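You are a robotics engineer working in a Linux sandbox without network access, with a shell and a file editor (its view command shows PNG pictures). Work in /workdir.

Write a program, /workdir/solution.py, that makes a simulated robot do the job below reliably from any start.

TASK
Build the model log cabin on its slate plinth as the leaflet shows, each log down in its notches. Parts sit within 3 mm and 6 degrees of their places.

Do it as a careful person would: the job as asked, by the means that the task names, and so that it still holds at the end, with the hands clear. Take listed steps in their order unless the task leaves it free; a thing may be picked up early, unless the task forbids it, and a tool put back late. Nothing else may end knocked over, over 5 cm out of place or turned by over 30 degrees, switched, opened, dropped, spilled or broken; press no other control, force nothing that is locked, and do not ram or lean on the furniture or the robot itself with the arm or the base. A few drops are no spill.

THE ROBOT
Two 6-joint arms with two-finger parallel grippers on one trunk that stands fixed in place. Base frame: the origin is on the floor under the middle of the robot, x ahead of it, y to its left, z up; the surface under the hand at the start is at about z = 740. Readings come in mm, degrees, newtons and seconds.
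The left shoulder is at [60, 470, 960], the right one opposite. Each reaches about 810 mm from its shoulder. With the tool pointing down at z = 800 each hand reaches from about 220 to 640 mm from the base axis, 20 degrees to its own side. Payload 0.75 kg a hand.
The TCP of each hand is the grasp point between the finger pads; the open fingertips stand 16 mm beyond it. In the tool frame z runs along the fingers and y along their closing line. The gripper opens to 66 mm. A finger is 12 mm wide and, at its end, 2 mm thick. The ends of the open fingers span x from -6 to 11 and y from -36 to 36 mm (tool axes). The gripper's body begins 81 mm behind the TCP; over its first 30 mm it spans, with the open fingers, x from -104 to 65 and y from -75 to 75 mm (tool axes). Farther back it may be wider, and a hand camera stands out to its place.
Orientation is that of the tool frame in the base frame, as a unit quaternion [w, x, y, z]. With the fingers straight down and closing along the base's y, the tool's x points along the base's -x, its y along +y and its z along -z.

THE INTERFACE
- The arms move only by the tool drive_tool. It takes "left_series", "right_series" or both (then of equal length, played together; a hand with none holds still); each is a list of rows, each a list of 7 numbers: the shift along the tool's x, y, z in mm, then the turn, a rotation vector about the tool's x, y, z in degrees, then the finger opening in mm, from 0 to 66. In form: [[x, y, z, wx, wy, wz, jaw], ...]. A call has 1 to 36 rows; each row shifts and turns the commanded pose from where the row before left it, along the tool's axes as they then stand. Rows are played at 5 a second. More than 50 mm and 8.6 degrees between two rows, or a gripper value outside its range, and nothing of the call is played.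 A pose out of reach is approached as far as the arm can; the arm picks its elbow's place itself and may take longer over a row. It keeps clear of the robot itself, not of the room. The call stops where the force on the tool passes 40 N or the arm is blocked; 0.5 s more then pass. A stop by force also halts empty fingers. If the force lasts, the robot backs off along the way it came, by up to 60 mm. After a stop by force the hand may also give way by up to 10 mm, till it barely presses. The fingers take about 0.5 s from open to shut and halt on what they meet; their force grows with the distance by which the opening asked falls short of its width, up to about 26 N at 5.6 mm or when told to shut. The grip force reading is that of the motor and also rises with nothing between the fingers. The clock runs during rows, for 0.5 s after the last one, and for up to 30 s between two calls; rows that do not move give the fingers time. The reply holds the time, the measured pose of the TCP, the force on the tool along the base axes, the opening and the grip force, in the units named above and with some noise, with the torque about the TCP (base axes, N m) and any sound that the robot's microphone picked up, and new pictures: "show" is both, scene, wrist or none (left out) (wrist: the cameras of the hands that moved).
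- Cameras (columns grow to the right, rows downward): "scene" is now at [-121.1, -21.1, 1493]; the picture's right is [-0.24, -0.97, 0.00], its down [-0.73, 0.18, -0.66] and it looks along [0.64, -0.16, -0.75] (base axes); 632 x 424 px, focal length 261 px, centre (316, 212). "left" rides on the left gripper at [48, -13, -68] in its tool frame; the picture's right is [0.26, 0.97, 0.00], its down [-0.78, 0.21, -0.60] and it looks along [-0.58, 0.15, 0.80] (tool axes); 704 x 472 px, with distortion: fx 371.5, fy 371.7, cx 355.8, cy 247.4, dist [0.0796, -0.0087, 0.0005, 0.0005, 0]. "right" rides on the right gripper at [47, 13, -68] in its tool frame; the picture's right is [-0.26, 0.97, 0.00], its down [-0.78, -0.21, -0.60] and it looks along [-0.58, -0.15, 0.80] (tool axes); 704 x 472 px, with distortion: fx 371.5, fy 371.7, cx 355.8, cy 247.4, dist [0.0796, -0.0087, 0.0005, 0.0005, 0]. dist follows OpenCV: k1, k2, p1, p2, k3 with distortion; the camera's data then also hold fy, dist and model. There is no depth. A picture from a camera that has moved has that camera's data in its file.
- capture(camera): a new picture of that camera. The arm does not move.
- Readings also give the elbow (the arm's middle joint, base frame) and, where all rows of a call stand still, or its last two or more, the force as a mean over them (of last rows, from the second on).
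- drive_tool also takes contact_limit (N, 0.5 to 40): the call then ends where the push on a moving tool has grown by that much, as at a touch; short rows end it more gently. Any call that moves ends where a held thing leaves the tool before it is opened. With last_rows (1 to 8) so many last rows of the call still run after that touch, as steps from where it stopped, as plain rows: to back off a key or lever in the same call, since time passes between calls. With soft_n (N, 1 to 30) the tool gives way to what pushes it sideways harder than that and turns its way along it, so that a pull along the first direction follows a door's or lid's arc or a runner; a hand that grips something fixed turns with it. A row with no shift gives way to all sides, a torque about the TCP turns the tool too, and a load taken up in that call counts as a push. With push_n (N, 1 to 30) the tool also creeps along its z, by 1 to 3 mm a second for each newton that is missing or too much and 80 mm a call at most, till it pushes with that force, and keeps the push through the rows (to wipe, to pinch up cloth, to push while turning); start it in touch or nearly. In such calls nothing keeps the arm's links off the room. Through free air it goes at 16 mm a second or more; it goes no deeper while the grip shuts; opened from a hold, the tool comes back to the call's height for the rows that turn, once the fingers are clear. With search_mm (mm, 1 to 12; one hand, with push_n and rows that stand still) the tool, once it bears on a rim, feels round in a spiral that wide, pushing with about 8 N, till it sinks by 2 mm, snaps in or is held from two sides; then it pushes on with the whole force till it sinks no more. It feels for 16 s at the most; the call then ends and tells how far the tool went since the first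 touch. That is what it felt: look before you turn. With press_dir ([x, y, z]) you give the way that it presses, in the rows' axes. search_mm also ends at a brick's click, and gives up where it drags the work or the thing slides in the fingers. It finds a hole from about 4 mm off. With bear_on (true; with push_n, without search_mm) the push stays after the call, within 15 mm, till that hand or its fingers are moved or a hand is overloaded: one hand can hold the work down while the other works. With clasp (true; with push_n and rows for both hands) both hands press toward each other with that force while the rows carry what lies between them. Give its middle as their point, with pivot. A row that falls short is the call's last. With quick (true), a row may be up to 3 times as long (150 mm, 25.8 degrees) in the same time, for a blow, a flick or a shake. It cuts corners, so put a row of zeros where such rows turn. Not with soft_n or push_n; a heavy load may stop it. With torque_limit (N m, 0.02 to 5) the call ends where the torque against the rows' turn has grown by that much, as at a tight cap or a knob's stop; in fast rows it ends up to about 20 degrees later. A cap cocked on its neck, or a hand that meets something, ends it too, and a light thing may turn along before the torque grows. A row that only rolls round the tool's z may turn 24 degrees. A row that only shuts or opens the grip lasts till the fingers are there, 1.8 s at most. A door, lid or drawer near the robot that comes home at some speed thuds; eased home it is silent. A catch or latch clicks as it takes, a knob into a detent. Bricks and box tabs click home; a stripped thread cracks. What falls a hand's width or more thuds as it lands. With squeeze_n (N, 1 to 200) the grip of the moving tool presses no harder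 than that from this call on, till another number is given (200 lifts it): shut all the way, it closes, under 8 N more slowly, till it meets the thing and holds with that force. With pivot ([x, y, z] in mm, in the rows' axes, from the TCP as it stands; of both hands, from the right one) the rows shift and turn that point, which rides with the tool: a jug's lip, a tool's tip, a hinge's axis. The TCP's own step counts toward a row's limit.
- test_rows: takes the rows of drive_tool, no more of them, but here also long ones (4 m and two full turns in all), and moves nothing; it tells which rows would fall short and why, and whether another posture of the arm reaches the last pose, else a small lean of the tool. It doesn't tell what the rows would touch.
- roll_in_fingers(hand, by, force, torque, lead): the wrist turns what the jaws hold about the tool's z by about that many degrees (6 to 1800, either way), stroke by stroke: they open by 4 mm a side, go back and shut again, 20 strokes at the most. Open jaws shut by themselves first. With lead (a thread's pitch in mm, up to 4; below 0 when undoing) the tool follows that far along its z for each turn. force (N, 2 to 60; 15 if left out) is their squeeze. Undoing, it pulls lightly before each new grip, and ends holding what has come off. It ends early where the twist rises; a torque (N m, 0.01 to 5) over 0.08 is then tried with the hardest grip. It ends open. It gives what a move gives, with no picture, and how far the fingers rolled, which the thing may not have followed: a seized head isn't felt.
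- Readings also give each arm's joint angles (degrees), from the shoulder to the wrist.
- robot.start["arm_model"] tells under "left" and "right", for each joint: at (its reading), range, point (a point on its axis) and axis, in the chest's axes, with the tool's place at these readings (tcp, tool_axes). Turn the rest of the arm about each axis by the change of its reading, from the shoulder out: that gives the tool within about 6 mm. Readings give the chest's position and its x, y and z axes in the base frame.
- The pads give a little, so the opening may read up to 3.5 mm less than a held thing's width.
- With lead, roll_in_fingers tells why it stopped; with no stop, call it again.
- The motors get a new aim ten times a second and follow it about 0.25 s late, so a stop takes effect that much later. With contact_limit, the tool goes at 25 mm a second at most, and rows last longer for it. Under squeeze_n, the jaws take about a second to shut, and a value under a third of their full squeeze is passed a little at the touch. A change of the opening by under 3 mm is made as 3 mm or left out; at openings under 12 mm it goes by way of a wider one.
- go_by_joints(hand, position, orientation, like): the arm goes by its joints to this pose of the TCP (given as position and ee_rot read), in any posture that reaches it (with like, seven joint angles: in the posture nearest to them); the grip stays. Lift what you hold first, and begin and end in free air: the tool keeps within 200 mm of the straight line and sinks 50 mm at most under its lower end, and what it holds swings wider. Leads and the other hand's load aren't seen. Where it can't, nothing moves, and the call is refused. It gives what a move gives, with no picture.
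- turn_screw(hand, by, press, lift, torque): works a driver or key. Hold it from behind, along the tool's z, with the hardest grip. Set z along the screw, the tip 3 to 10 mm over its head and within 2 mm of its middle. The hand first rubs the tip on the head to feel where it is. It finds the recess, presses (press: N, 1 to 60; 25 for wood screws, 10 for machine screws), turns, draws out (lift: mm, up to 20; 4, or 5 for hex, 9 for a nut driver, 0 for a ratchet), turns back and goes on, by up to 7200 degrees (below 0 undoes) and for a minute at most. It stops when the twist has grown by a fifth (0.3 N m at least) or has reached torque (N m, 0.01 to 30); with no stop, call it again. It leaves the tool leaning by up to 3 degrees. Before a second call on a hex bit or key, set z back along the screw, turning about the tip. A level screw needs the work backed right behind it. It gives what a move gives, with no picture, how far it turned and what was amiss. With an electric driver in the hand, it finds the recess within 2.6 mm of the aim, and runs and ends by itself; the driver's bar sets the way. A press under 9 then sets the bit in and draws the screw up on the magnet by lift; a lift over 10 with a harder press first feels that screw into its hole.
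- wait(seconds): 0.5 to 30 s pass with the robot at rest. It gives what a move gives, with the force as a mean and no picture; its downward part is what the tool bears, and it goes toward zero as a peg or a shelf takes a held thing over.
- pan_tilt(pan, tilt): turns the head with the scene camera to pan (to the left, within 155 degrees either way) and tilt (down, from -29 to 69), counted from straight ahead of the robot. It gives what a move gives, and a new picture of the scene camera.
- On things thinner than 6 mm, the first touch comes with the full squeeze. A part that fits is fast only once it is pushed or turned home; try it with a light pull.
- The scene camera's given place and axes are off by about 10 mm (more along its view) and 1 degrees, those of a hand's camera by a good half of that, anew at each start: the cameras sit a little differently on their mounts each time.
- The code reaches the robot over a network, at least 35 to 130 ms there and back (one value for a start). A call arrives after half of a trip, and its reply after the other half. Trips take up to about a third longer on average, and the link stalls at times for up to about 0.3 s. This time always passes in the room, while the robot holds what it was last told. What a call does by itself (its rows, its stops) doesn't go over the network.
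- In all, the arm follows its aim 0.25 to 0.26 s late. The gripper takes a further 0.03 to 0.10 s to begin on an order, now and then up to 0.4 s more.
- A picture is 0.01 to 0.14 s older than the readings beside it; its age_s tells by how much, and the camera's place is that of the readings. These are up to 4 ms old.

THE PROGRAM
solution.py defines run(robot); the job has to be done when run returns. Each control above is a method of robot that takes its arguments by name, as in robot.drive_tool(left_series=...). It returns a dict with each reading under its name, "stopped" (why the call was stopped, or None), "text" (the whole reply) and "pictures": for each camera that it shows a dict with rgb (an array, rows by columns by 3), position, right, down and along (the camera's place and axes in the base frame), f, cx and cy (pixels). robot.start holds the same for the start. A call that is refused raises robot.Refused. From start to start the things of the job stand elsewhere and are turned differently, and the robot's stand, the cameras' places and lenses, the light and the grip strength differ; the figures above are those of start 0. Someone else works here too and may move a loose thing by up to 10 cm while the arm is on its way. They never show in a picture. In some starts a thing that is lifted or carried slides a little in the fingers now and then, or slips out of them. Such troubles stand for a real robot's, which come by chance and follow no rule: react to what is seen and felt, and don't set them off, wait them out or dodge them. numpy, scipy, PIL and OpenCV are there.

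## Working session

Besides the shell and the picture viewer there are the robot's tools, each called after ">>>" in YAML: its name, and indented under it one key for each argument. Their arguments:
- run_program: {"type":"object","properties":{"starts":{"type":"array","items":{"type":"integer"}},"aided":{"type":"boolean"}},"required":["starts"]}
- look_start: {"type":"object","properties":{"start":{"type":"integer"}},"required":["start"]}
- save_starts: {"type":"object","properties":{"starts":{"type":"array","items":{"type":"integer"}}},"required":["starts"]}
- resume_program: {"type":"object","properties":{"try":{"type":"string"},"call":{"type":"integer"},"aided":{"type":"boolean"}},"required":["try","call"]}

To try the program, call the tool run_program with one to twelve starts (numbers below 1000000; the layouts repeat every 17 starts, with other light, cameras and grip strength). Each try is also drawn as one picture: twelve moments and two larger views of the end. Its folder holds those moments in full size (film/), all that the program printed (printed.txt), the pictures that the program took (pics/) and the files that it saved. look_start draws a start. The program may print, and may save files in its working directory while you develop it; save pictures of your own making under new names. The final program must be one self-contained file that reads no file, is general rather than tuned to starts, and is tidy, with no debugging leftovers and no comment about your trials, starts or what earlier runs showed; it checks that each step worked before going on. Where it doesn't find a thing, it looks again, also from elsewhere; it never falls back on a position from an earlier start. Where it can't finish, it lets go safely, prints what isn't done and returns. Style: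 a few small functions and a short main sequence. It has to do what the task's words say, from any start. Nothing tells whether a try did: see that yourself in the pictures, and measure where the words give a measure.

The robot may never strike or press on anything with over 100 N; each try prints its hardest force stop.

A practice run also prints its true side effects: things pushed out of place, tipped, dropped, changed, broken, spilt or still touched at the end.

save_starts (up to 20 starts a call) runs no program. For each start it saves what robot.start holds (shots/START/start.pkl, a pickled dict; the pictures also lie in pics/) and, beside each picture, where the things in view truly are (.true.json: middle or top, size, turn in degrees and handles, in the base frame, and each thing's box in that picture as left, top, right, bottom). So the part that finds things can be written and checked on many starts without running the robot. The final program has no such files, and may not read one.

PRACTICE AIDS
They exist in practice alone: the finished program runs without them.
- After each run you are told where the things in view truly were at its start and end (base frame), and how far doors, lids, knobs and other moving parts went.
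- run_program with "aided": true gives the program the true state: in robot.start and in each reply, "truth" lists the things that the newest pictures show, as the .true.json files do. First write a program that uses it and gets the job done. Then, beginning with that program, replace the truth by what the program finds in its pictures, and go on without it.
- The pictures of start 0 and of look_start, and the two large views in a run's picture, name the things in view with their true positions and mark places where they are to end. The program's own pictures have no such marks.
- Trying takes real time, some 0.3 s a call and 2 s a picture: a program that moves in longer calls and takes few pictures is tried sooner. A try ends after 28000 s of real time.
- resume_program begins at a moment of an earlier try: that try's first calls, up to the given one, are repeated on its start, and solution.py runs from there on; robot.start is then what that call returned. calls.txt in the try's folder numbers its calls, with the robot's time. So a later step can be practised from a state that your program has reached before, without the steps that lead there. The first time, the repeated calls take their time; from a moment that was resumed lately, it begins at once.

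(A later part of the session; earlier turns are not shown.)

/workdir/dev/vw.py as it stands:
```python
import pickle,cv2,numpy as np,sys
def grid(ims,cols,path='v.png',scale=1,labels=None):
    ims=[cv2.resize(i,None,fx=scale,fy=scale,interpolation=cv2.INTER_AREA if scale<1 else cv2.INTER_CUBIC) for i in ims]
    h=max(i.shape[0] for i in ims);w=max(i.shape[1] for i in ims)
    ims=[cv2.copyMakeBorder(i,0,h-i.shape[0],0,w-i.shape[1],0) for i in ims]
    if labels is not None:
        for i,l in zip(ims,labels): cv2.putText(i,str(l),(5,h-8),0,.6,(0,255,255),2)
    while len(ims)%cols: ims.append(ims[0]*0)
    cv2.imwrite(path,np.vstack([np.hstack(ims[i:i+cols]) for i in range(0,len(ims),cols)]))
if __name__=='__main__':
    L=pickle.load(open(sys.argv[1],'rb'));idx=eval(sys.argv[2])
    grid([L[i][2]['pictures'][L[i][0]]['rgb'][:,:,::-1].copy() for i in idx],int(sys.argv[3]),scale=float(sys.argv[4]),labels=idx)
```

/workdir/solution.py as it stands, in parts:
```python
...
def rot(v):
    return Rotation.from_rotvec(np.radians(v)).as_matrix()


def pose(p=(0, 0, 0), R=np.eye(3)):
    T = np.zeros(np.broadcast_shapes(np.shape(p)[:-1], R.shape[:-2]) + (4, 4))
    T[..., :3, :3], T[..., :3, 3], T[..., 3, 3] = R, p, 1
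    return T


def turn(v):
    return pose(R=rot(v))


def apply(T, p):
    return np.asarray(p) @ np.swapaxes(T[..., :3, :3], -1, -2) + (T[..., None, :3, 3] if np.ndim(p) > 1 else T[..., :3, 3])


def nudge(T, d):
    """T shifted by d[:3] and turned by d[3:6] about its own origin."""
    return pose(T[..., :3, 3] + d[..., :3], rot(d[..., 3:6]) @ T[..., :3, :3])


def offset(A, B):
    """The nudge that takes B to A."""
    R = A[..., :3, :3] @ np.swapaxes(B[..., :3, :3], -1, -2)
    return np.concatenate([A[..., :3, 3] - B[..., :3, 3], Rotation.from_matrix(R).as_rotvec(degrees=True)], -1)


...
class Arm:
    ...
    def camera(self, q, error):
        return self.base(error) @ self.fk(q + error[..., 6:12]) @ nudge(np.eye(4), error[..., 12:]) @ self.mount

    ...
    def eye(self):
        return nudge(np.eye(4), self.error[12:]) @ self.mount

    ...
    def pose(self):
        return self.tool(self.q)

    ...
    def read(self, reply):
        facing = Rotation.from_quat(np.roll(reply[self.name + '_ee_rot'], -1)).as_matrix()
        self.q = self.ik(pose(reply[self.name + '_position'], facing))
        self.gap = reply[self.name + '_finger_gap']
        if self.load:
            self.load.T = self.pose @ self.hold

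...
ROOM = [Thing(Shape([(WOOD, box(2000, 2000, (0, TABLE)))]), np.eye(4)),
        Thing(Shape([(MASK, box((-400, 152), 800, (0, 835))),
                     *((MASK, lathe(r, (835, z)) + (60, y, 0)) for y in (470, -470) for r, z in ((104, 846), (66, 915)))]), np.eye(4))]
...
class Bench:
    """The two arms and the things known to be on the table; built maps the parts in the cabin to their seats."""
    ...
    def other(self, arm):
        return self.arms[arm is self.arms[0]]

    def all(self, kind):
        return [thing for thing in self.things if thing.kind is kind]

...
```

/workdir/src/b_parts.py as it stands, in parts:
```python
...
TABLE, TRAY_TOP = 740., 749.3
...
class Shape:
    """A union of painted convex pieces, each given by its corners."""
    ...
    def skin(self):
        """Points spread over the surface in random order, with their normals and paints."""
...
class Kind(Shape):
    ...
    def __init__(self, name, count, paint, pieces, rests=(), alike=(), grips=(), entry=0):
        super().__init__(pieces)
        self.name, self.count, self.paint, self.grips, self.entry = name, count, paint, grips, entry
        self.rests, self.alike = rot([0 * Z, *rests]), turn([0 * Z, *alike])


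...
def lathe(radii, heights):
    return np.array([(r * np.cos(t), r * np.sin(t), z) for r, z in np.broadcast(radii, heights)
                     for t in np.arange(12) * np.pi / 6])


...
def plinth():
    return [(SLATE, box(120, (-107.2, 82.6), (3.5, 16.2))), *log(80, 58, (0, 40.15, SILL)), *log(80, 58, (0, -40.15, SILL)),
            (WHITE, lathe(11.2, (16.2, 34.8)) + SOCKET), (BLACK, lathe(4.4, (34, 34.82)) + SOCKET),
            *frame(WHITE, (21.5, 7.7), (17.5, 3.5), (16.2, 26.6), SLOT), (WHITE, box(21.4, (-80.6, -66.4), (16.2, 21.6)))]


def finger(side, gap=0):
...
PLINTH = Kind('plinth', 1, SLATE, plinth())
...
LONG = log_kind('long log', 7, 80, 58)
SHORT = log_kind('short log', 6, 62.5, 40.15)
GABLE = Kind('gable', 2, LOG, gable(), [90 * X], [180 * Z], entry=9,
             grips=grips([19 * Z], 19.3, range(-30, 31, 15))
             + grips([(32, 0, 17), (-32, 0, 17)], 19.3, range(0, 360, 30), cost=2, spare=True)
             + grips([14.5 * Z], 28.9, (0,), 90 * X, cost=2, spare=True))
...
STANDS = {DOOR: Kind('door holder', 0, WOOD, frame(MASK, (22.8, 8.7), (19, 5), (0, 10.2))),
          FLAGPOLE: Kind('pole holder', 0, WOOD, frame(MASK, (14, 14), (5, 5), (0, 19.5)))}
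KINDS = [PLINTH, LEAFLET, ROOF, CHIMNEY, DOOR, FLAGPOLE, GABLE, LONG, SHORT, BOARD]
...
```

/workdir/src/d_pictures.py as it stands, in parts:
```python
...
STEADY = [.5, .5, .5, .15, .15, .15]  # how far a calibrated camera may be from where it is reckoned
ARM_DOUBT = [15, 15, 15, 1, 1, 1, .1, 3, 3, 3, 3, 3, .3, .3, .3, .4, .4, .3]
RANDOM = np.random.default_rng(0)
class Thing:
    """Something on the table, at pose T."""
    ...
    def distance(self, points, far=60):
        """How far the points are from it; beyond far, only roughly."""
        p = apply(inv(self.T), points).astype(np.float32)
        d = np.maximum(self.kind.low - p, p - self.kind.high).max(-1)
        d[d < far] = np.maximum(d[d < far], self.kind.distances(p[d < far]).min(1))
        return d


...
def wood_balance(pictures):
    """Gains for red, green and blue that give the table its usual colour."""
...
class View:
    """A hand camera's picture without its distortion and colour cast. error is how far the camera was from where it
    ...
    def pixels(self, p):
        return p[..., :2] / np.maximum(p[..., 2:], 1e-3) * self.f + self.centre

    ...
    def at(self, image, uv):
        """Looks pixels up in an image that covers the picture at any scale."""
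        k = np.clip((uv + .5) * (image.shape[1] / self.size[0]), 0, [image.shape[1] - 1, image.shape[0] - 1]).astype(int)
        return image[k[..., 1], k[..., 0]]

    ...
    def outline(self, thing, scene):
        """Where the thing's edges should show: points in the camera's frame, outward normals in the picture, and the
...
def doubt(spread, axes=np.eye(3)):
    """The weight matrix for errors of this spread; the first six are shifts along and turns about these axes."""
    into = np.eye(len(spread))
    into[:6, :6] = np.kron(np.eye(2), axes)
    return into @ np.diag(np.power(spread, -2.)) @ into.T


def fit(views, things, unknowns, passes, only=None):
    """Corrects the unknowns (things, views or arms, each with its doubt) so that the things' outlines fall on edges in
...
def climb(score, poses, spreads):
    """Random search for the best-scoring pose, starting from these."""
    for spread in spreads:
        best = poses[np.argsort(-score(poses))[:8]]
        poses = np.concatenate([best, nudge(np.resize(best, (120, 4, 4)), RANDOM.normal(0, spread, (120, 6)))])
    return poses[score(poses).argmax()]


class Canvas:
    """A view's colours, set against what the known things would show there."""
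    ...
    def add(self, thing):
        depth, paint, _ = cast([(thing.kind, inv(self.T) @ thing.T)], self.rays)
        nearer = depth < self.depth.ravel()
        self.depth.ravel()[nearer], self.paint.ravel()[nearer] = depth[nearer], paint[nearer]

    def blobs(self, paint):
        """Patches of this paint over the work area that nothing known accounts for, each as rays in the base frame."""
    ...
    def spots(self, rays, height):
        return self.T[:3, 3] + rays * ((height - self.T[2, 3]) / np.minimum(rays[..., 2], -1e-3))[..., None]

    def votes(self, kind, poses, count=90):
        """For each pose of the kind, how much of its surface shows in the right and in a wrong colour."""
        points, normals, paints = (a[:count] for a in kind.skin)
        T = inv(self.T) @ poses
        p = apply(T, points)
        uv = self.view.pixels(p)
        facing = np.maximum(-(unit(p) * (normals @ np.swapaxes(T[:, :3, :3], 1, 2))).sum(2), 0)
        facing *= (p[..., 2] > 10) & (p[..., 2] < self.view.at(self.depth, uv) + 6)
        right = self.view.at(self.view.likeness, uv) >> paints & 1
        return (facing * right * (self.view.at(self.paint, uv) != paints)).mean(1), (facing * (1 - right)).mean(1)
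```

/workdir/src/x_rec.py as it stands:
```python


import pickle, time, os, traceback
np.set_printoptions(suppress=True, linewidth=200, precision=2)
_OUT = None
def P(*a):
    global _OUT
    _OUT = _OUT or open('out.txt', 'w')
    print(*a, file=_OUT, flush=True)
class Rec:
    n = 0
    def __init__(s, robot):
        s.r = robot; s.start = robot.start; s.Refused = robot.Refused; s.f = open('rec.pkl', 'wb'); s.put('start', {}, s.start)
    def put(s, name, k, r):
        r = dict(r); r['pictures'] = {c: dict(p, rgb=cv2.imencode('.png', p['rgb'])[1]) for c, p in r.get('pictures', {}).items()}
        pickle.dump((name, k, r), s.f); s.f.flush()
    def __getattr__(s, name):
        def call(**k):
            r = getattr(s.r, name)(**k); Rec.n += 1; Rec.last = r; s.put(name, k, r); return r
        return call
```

```bash
cd /workdir/src && cat > f_finding.py <<'E'


# ---------------------------------------------------------------- finding things

LEVEL, FREE = np.array([1, 1, .02, .02, .02, 1]), np.ones(6)


def fit_mount(view):
    """Finds how the camera sits on the hand from the fingers in its picture."""
    arm, gap = view.arm, norm(view.fingers[0].T[:3, 3] - view.fingers[1].T[:3, 3])
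    both, fits, view.fingers = Shape(finger(1, gap) + finger(-1, gap)), [], []
    while len(fits) < 40 and (len(fits) < 6 or max(share for share, _ in fits) < .8):
        hand = Thing(both, pose(RANDOM.normal(0, 4 * bool(fits), 3)) @ view.tool)
        fits.append((fit([view], [hand], {hand: doubt([8, 8, 8, .15, .15, .15])}, [(12, 8, 5), (4, 2, 1)])[hand][0], hand.T))
    arm.mount = inv(max(fits, key=lambda f: f[0])[1]) @ view.T
    return max(f[0] for f in fits), len(fits)


def tally(canvases, kind, poses, count=90):
    return np.sum([canvas.votes(kind, poses, count) for canvas in canvases], 0)


def scorer(canvases, kind):
    return lambda poses: (1, -2) @ tally(canvases, kind, poses)


def guess(canvas, rays, witnesses, kind, rest):
    """The pose, resting that way, in which the kind best accounts for the patch on these rays."""
    n = 500
    points, _, paints = kind.skin
    R = rot(RANDOM.uniform(0, 360, (n, 1)) * Z) @ rest
    floor = RANDOM.choice([TABLE, TRAY_TOP], n) - (kind.corners @ rest[2]).min() if kind.grips else TABLE
    spot = np.einsum('nij,nj->ni', R, RANDOM.choice(points[paints == kind.paint], n))
    poses = pose(canvas.spots(RANDOM.choice(rays, n), floor + spot[:, 2]) - spot, R)
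    size = norm(kind.high - kind.low) / 25
    spreads = [LEVEL * [size, size, 0, 0, 0, 6] * s for s in (2, 1.5, 1, .6, .4, .25)]
    return climb(scorer(witnesses, kind), poses, spreads + [FREE * s for s in (2, 2, 1.5, 1) if kind.grips])


def settle(thing):
    """Makes a thing that is about level on the table or a tray lie exactly so; tells whether it is."""
    ups = (thing.kind.rests[:, None] @ thing.kind.alike[:, :3, :3])[:, :, 2].reshape(-1, 3) @ thing.T[:3, :3].T
    tip = np.degrees(np.cross(ups[ups[:, 2].argmax()], Z))
    T = nudge(thing.T, np.r_[0, 0, 0, tip])
    above = apply(T, thing.kind.corners)[:, 2].min() - np.array([TABLE, TRAY_TOP]) if thing.kind.grips else T[2, 3:] - TABLE
    if norm(tip) > 5 or norm(apply(T, thing.kind.corners) - apply(thing.T, thing.kind.corners), axis=1).max() > 2 or np.abs(above).min() > 2:
        return False
    thing.T = pose(-above[np.abs(above).argmin()] * Z) @ T
    return True


def refit(thing, views, things, width=5):
    """Fits one thing to the views, trying a log on each of its sides; returns the share of its outline found."""
    fits = []
    for roll in thing.kind.rests if thing.kind in (LONG, SHORT) else [np.eye(3)]:
        trial = Thing(thing.kind, thing.T @ pose(R=roll))
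        scene, spread = [trial, *(t for t in things if t is not thing)], FREE if thing.kind.grips else LEVEL
        share, count = fit(views, scene, {trial: doubt(3 * spread)}, [(width, 3), (2, 1.2)], [trial])[trial]
        fits.append((share * min(count / 20, 1), trial.T))
    share, thing.T = max(fits, key=lambda f: f[0])
    return share


def overlap(thing, things):
    points = apply(thing.T, thing.kind.skin[0])
    return -min([np.percentile(t.distance(points), 3) for t in things if t is not thing], default=0)


def spot_things(bench, views, kinds):
    """Adds the missing things of these kinds that the views show."""
    canvases = [Canvas(view, bench.things + ROOM[1:]) for view in views]
    for paint in dict.fromkeys(kind.paint for kind in kinds):
        duds = []
        while wanted := [k for k in kinds if k.paint == paint and len(bench.all(k)) < k.count]:
            patches = [(canvas, rays, canvas.spots(rays.mean(0), TABLE + 25)) for canvas in canvases for rays in canvas.blobs(paint)]
            patches = [p for p in patches if sum(norm(p[2] - dud) < 40 for dud in duds) < 2]
            if not patches or len(duds) > 8:
                break
            canvas, rays, place = max(patches, key=lambda p: len(p[1]) * RANDOM.uniform(.6, 1))
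            thing = explain(canvas, rays, place, canvases, wanted, bench.things)
            if not thing:
                duds.append(place)
                continue
            stands = [Thing(STANDS[thing.kind], thing.T)] if thing.kind in STANDS and thing.T[2, 2] > .9 else []
            for new, canvas in itertools.product([thing, *stands], canvases):
                canvas.add(new)
            bench.things += [thing, *stands]


def explain(canvas, rays, place, canvases, kinds, things):
    """The thing that accounts for a patch of colour, if its colours and its outline bear it out."""
    witnesses = sorted(canvases, key=lambda c: -c.prospect(place) - 9 * (c is canvas))[:5]
    guesses = [Thing(kind, guess(canvas, rays, witnesses, kind, rest))
               for kind in kinds for rest in kind.rests[:1 if kind in (LONG, SHORT) else None]]
    votes = np.array([tally(witnesses, g.kind, g.T[None], 600)[:, 0] * g.kind.area for g in guesses])
    (right, wrong), thing = max(zip(votes, guesses), key=lambda v: v[0] @ (1, -2))
    share = refit(thing, [c.view for c in witnesses], things) if right > 1.2 * wrong else 0
    P('  explain', thing.kind.name, len(rays), place, 'q %.2f share %.2f' % (right / (right + wrong + 1e-9), share), thing.T[:3, 3], thing.T[2, :3], overlap(thing, things)) ##
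    return thing if share > .3 and overlap(thing, things + ROOM) < 5 else None


def take_bearings(view, plinth):
    """Turns a view until the plinth lies where it shows; tells whether that worked."""
    spreads = [np.array([12, 12, 6, 1, 1, 3]) * s for s in (1.5, 1, 1, .7, .5, .3, .2)]
    seen = climb(scorer([Canvas(view, ROOM[1:])], PLINTH), plinth.T[None], spreads)
    view.error[:6] = offset(plinth.T @ inv(seen) @ view.T, view.arm.camera(view.q, view.arm.error))
    share, count = fit([view], [plinth], {view: doubt([25, 25, 25, 5, 5, 5, .3])}, [(12, 8), (6, 4), (3, 1.5)])[plinth]
    P('bearings', view.arm.name, view.error, round(share, 2), count) ##
    return share > .4 and count > 60


def calibrate(bench, views, passes):
    """Fits the arms' errors and all things to these views together."""
    things = {t: doubt(5 * (LEVEL if settle(t) else FREE)) for t in bench.things}
    unknowns = things | {v: doubt(STEADY + [.4]) for v in views} | {arm: doubt(ARM_DOUBT) for arm in bench.arms}
    return fit(views, bench.things, unknowns, passes)
E
python - <<'E'
s=open('d_pictures.py').read()
s=s.replace('''    def votes(self''','''    def prospect(self, place):
        """How well the surroundings of a place show."""
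        p = apply(inv(self.T), place + np.vstack([lathe(20, [0]), lathe(60, [0])]))
        return np.mean((self.view.at(self.depth, self.view.pixels(p)) > np.abs(p[:, 2] - 30)) * 100 / norm(p, axis=1))

    def votes(self''')
open('d_pictures.py','w').write(s)
s=open('b_parts.py').read()
s=s.replace('''        self.rests, self.alike = rot([0 * Z, *rests]), turn([0 * Z, *alike])
''','''        self.rests, self.alike, self.area = rot([0 * Z, *rests]), turn([0 * Z, *alike]), ConvexHull(self.corners).area
''')
open('b_parts.py','w').write(s)
E
cat > build.py <<'E'
"""build.py [final | extra files...]: concatenates the sources; lines ending in ## are dev-only."""
import sys,glob,os
os.chdir(os.path.dirname(os.path.abspath(__file__)))
s=''.join(open(f).read() for f in sorted(glob.glob('[a-w]_*.py')))
if sys.argv[1:]==['final']:
    s=''.join(l for l in s.splitlines(True) if not l.rstrip().endswith('##'))
else:
    s+=''.join(open(f).read() for f in ['x_rec.py']+sys.argv[1:])
compile(s,'solution.py','exec');open('../solution.py','w').write(s);print(s.count('\n'),'lines')
E
cat > ../dev/off.py <<'E'
import sys,pickle,json,types,time;sys.path.insert(0,'/workdir')
import solution as S
from solution import *
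from vw import grid
S.P=print
def records(run):
    f=open(f'/workdir/runs/{run}/rec.pkl','rb')
    while True:
        try: name,k,r=pickle.load(f)
        except EOFError: return
        for p in r.get('pictures',{}).values(): p['rgb']=cv2.imdecode(p['rgb'],1)
        yield name,k,r
def truth(n):
    return [({'cabin plinth':PLINTH,'long log':LONG,'short log':SHORT,'gable':GABLE}[x['name']],np.array(x['centre']),x['yaw']) for x in json.load(open(f'/workdir/shots/{n%17}/pics/000_scene.true.json'))['things']]
def draw(v,things,k=1):
    im=cv2.resize(np.clip(v.rgb[:,:,::-1]*1.15,0,255).astype(np.uint8),None,fx=k,fy=k,interpolation=cv2.INTER_CUBIC);sc=v.scene(things)
    for t in sc:
        p,o,a,b=v.outline(t,sc)
        for uv,m,m2 in zip(v.pixels(p),a,b): cv2.circle(im,tuple(np.round(((uv+.5)*k-.5)*8).astype(int).tolist()),6,(0,255,0) if m!=m2 else (255,128,0),-1,cv2.LINE_AA,3)
    return im
E
cat > ../dev/t14.py <<'E'
from off import *
def survey(run,show=None):
    recs=list(records(run));b=Bench(types.SimpleNamespace(start=recs[0][2]));A={a.name:a for a in b.arms};views=[];n=0;t0=time.time()
    for a in b.arms: a.balance=wood_balance([r['pictures'][a.name] for _,_,r in recs if a.name in r['pictures']][:3]);print(a.balance)
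    for name,k,r in recs:
        if name=='drive_tool': [a.read(r) for a in b.arms]
        if name=='capture':
            a=A[k['camera']];v=View(r['pictures'][a.name],a,b.other(a));n+=1
            if n<=4: m=a.mount;print('mount',fit_mount(v),offset(a.mount,m))
            else: views.append(v)
    spot_things(b,views[:1],[PLINTH]);pl=b.things[0]
    good=[v for v in views[:4]+views[10:13] if take_bearings(v,pl)]
    print(calibrate(b,good,[(3,),(4,2),(2,1)])[pl],time.time()-t0)
    for a in b.arms: print(a.error)
    spot_things(b,views,KINDS);print(time.time()-t0)
    calibrate(b,views,[(6,4),(3,2)]);f=calibrate(b,views,[(2,1.2)]);print(time.time()-t0)
    for a in b.arms: print(a.error)
    E=np.array([v.error for v in views]);print('view err',E.std(0),np.abs(E).max(0),E[:,6].mean())
    print(' | '.join('%s %.2f z%.1f %s'%(t.kind.name,f[t][0],t.T[2,3],'' if abs(t.T[2,2])>.9999 else t.T[2,:3]) for t in b.things))
    if show: grid([draw(views[i],b.things) for i in show],3,scale=.85)
    return b,views
if __name__=='__main__': survey(sys.argv[1],eval(sys.argv[2]))
E
python build.py; cd ../dev; python t14.py 009_start3 0,5,8,10,13,15
```

```text
942 lines
[1.1  1.11 1.11]
[0.74 0.74 0.72]
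mount (np.float64(0.6875551596908163), 40) [-2.61 -5.23  5.02 -0.06 -0.05  0.24]
mount (np.float64(0.6989699455646436), 40) [ 0.11  0.1  -0.32  0.02  0.01  0.03]
mount (np.float64(0.672537404456987), 40) [-8.72  0.3  -5.22  0.24 -0.07 -0.32]
mount (np.float64(0.6494570569398366), 40) [ 0.08  0.02 -0.37  0.04 -0.01 -0.03]
  explain plinth 2697 [ 358.29 -316.11  765.  ] q 0.71 share 0.05 [ 299.69 -347.48  740.  ] [-0.  0.  1.] 0
  explain plinth 2697 [ 358.29 -316.11  765.  ] q 0.73 share 0.04 [ 298.75 -349.59  740.  ] [-0.  0.  1.] 0
  explain plinth 250 [ 582.37 -466.78  765.  ] q 0.63 share 0.00 [ 513.23 -697.98  740.  ] [-0.  0.  1.] 0
  explain plinth 250 [ 582.37 -466.78  765.  ] q 0.69 share 0.06 [ 499.78 -679.07  740.  ] [ 0. -0.  1.] 0
  explain plinth 238 [ 382.36 -618.8   765.  ] q 0.96 share 0.21 [ 344.13 -733.76  740.  ] [-0.  0.  1.] 0
  explain plinth 238 [ 382.36 -618.8   765.  ] q 0.93 share 0.27 [ 343.83 -735.    740.  ] [-0.  0.  1.] 0
  explain plinth 137 [ 607.77 -340.54  765.  ] q 0.08 share 0.00 [538.36 -78.94 740.  ] [0. 0. 1.] 0
  explain plinth 137 [ 607.77 -340.54  765.  ] q 0.43 share 0.00 [ 670.13 -465.51  740.  ] [0. 0. 1.] 0
  explain plinth 78 [ 614.78 -235.45  765.  ] q 0.25 share 0.00 [656.23 -57.78 740.  ] [0. 0. 1.] 0Traceback (most recent call last):
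  File "/workdir/dev/t14.py", line 22, in <module>
    if __name__=='__main__': survey(sys.argv[1],eval(sys.argv[2]))
                             ~~~~~~^^^^^^^^^^^^^^^^^^^^^^^^^^^^^^^
  File "/workdir/dev/t14.py", line 11, in survey
    spot_things(b,views[:1],[PLINTH]);pl=b.things[0]
                                         ~~~~~~~~^^^
IndexError: list index out of range
```

View /workdir/dev/v.png

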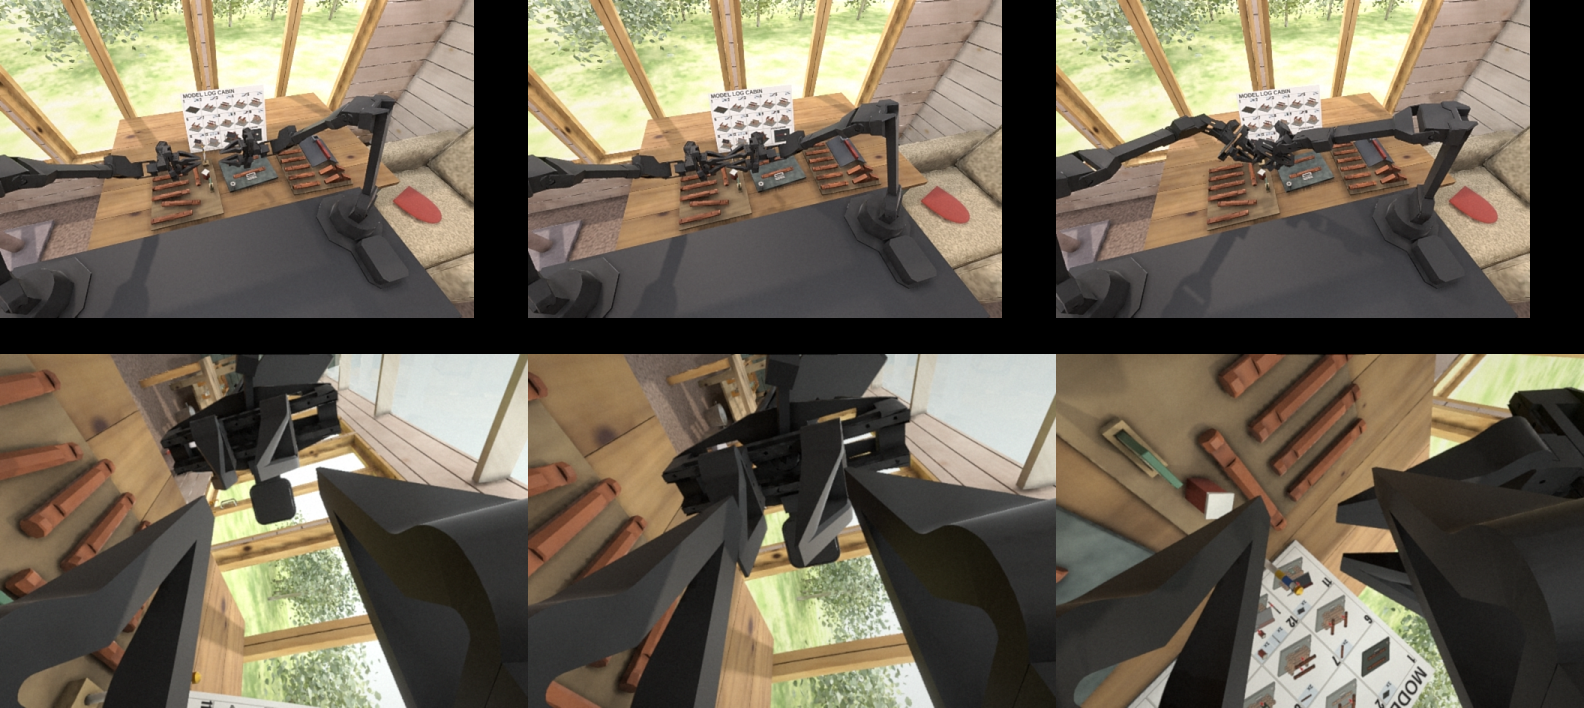

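```bash
cd /workdir; ls; ls src dev runs; wc -l src/*.py
```

```text
dev
pics
runs
shots
solution.py
src
start0
dev:
X_left.pkl
X_right.pkl
ba.py
ba0.pkl
ba1.pkl
base0.py
core.py
dv.py
exp2.py
exp3.py
fake.py
m0.png
m1.png
m2.png
off.py
shapes0.py
shapes1.py
surv.py
t1.py
t10.py
t11.py
t12.py
t13.py
t14.py
t2.py
t3.py
t4.py
t5.py
t6.py
t7.py
t8.py
t9.py
v.png
v1.png
vw.py

runs:
002_start1
003_start0
004_start0
005_start0
005_start1
006_start1
007_start0
008_start0
009_start10
009_start11
009_start13
009_start3
009_start6
009_start8

src:
a_geometry.py
b_parts.py
build.py
c_arm.py
d_pictures.py
e_bench.py
f_finding.py
x_arm0.py
x_exp4.py
x_exp5.py
x_exp6.py
x_rec.py
   53 src/a_geometry.py
  208 src/b_parts.py
    9 src/build.py
  161 src/c_arm.py
  296 src/d_pictures.py
   88 src/e_bench.py
  116 src/f_finding.py
   64 src/x_arm0.py
   34 src/x_exp4.py
   17 src/x_exp5.py
    9 src/x_exp6.py
   20 src/x_rec.py
 1075 total
```

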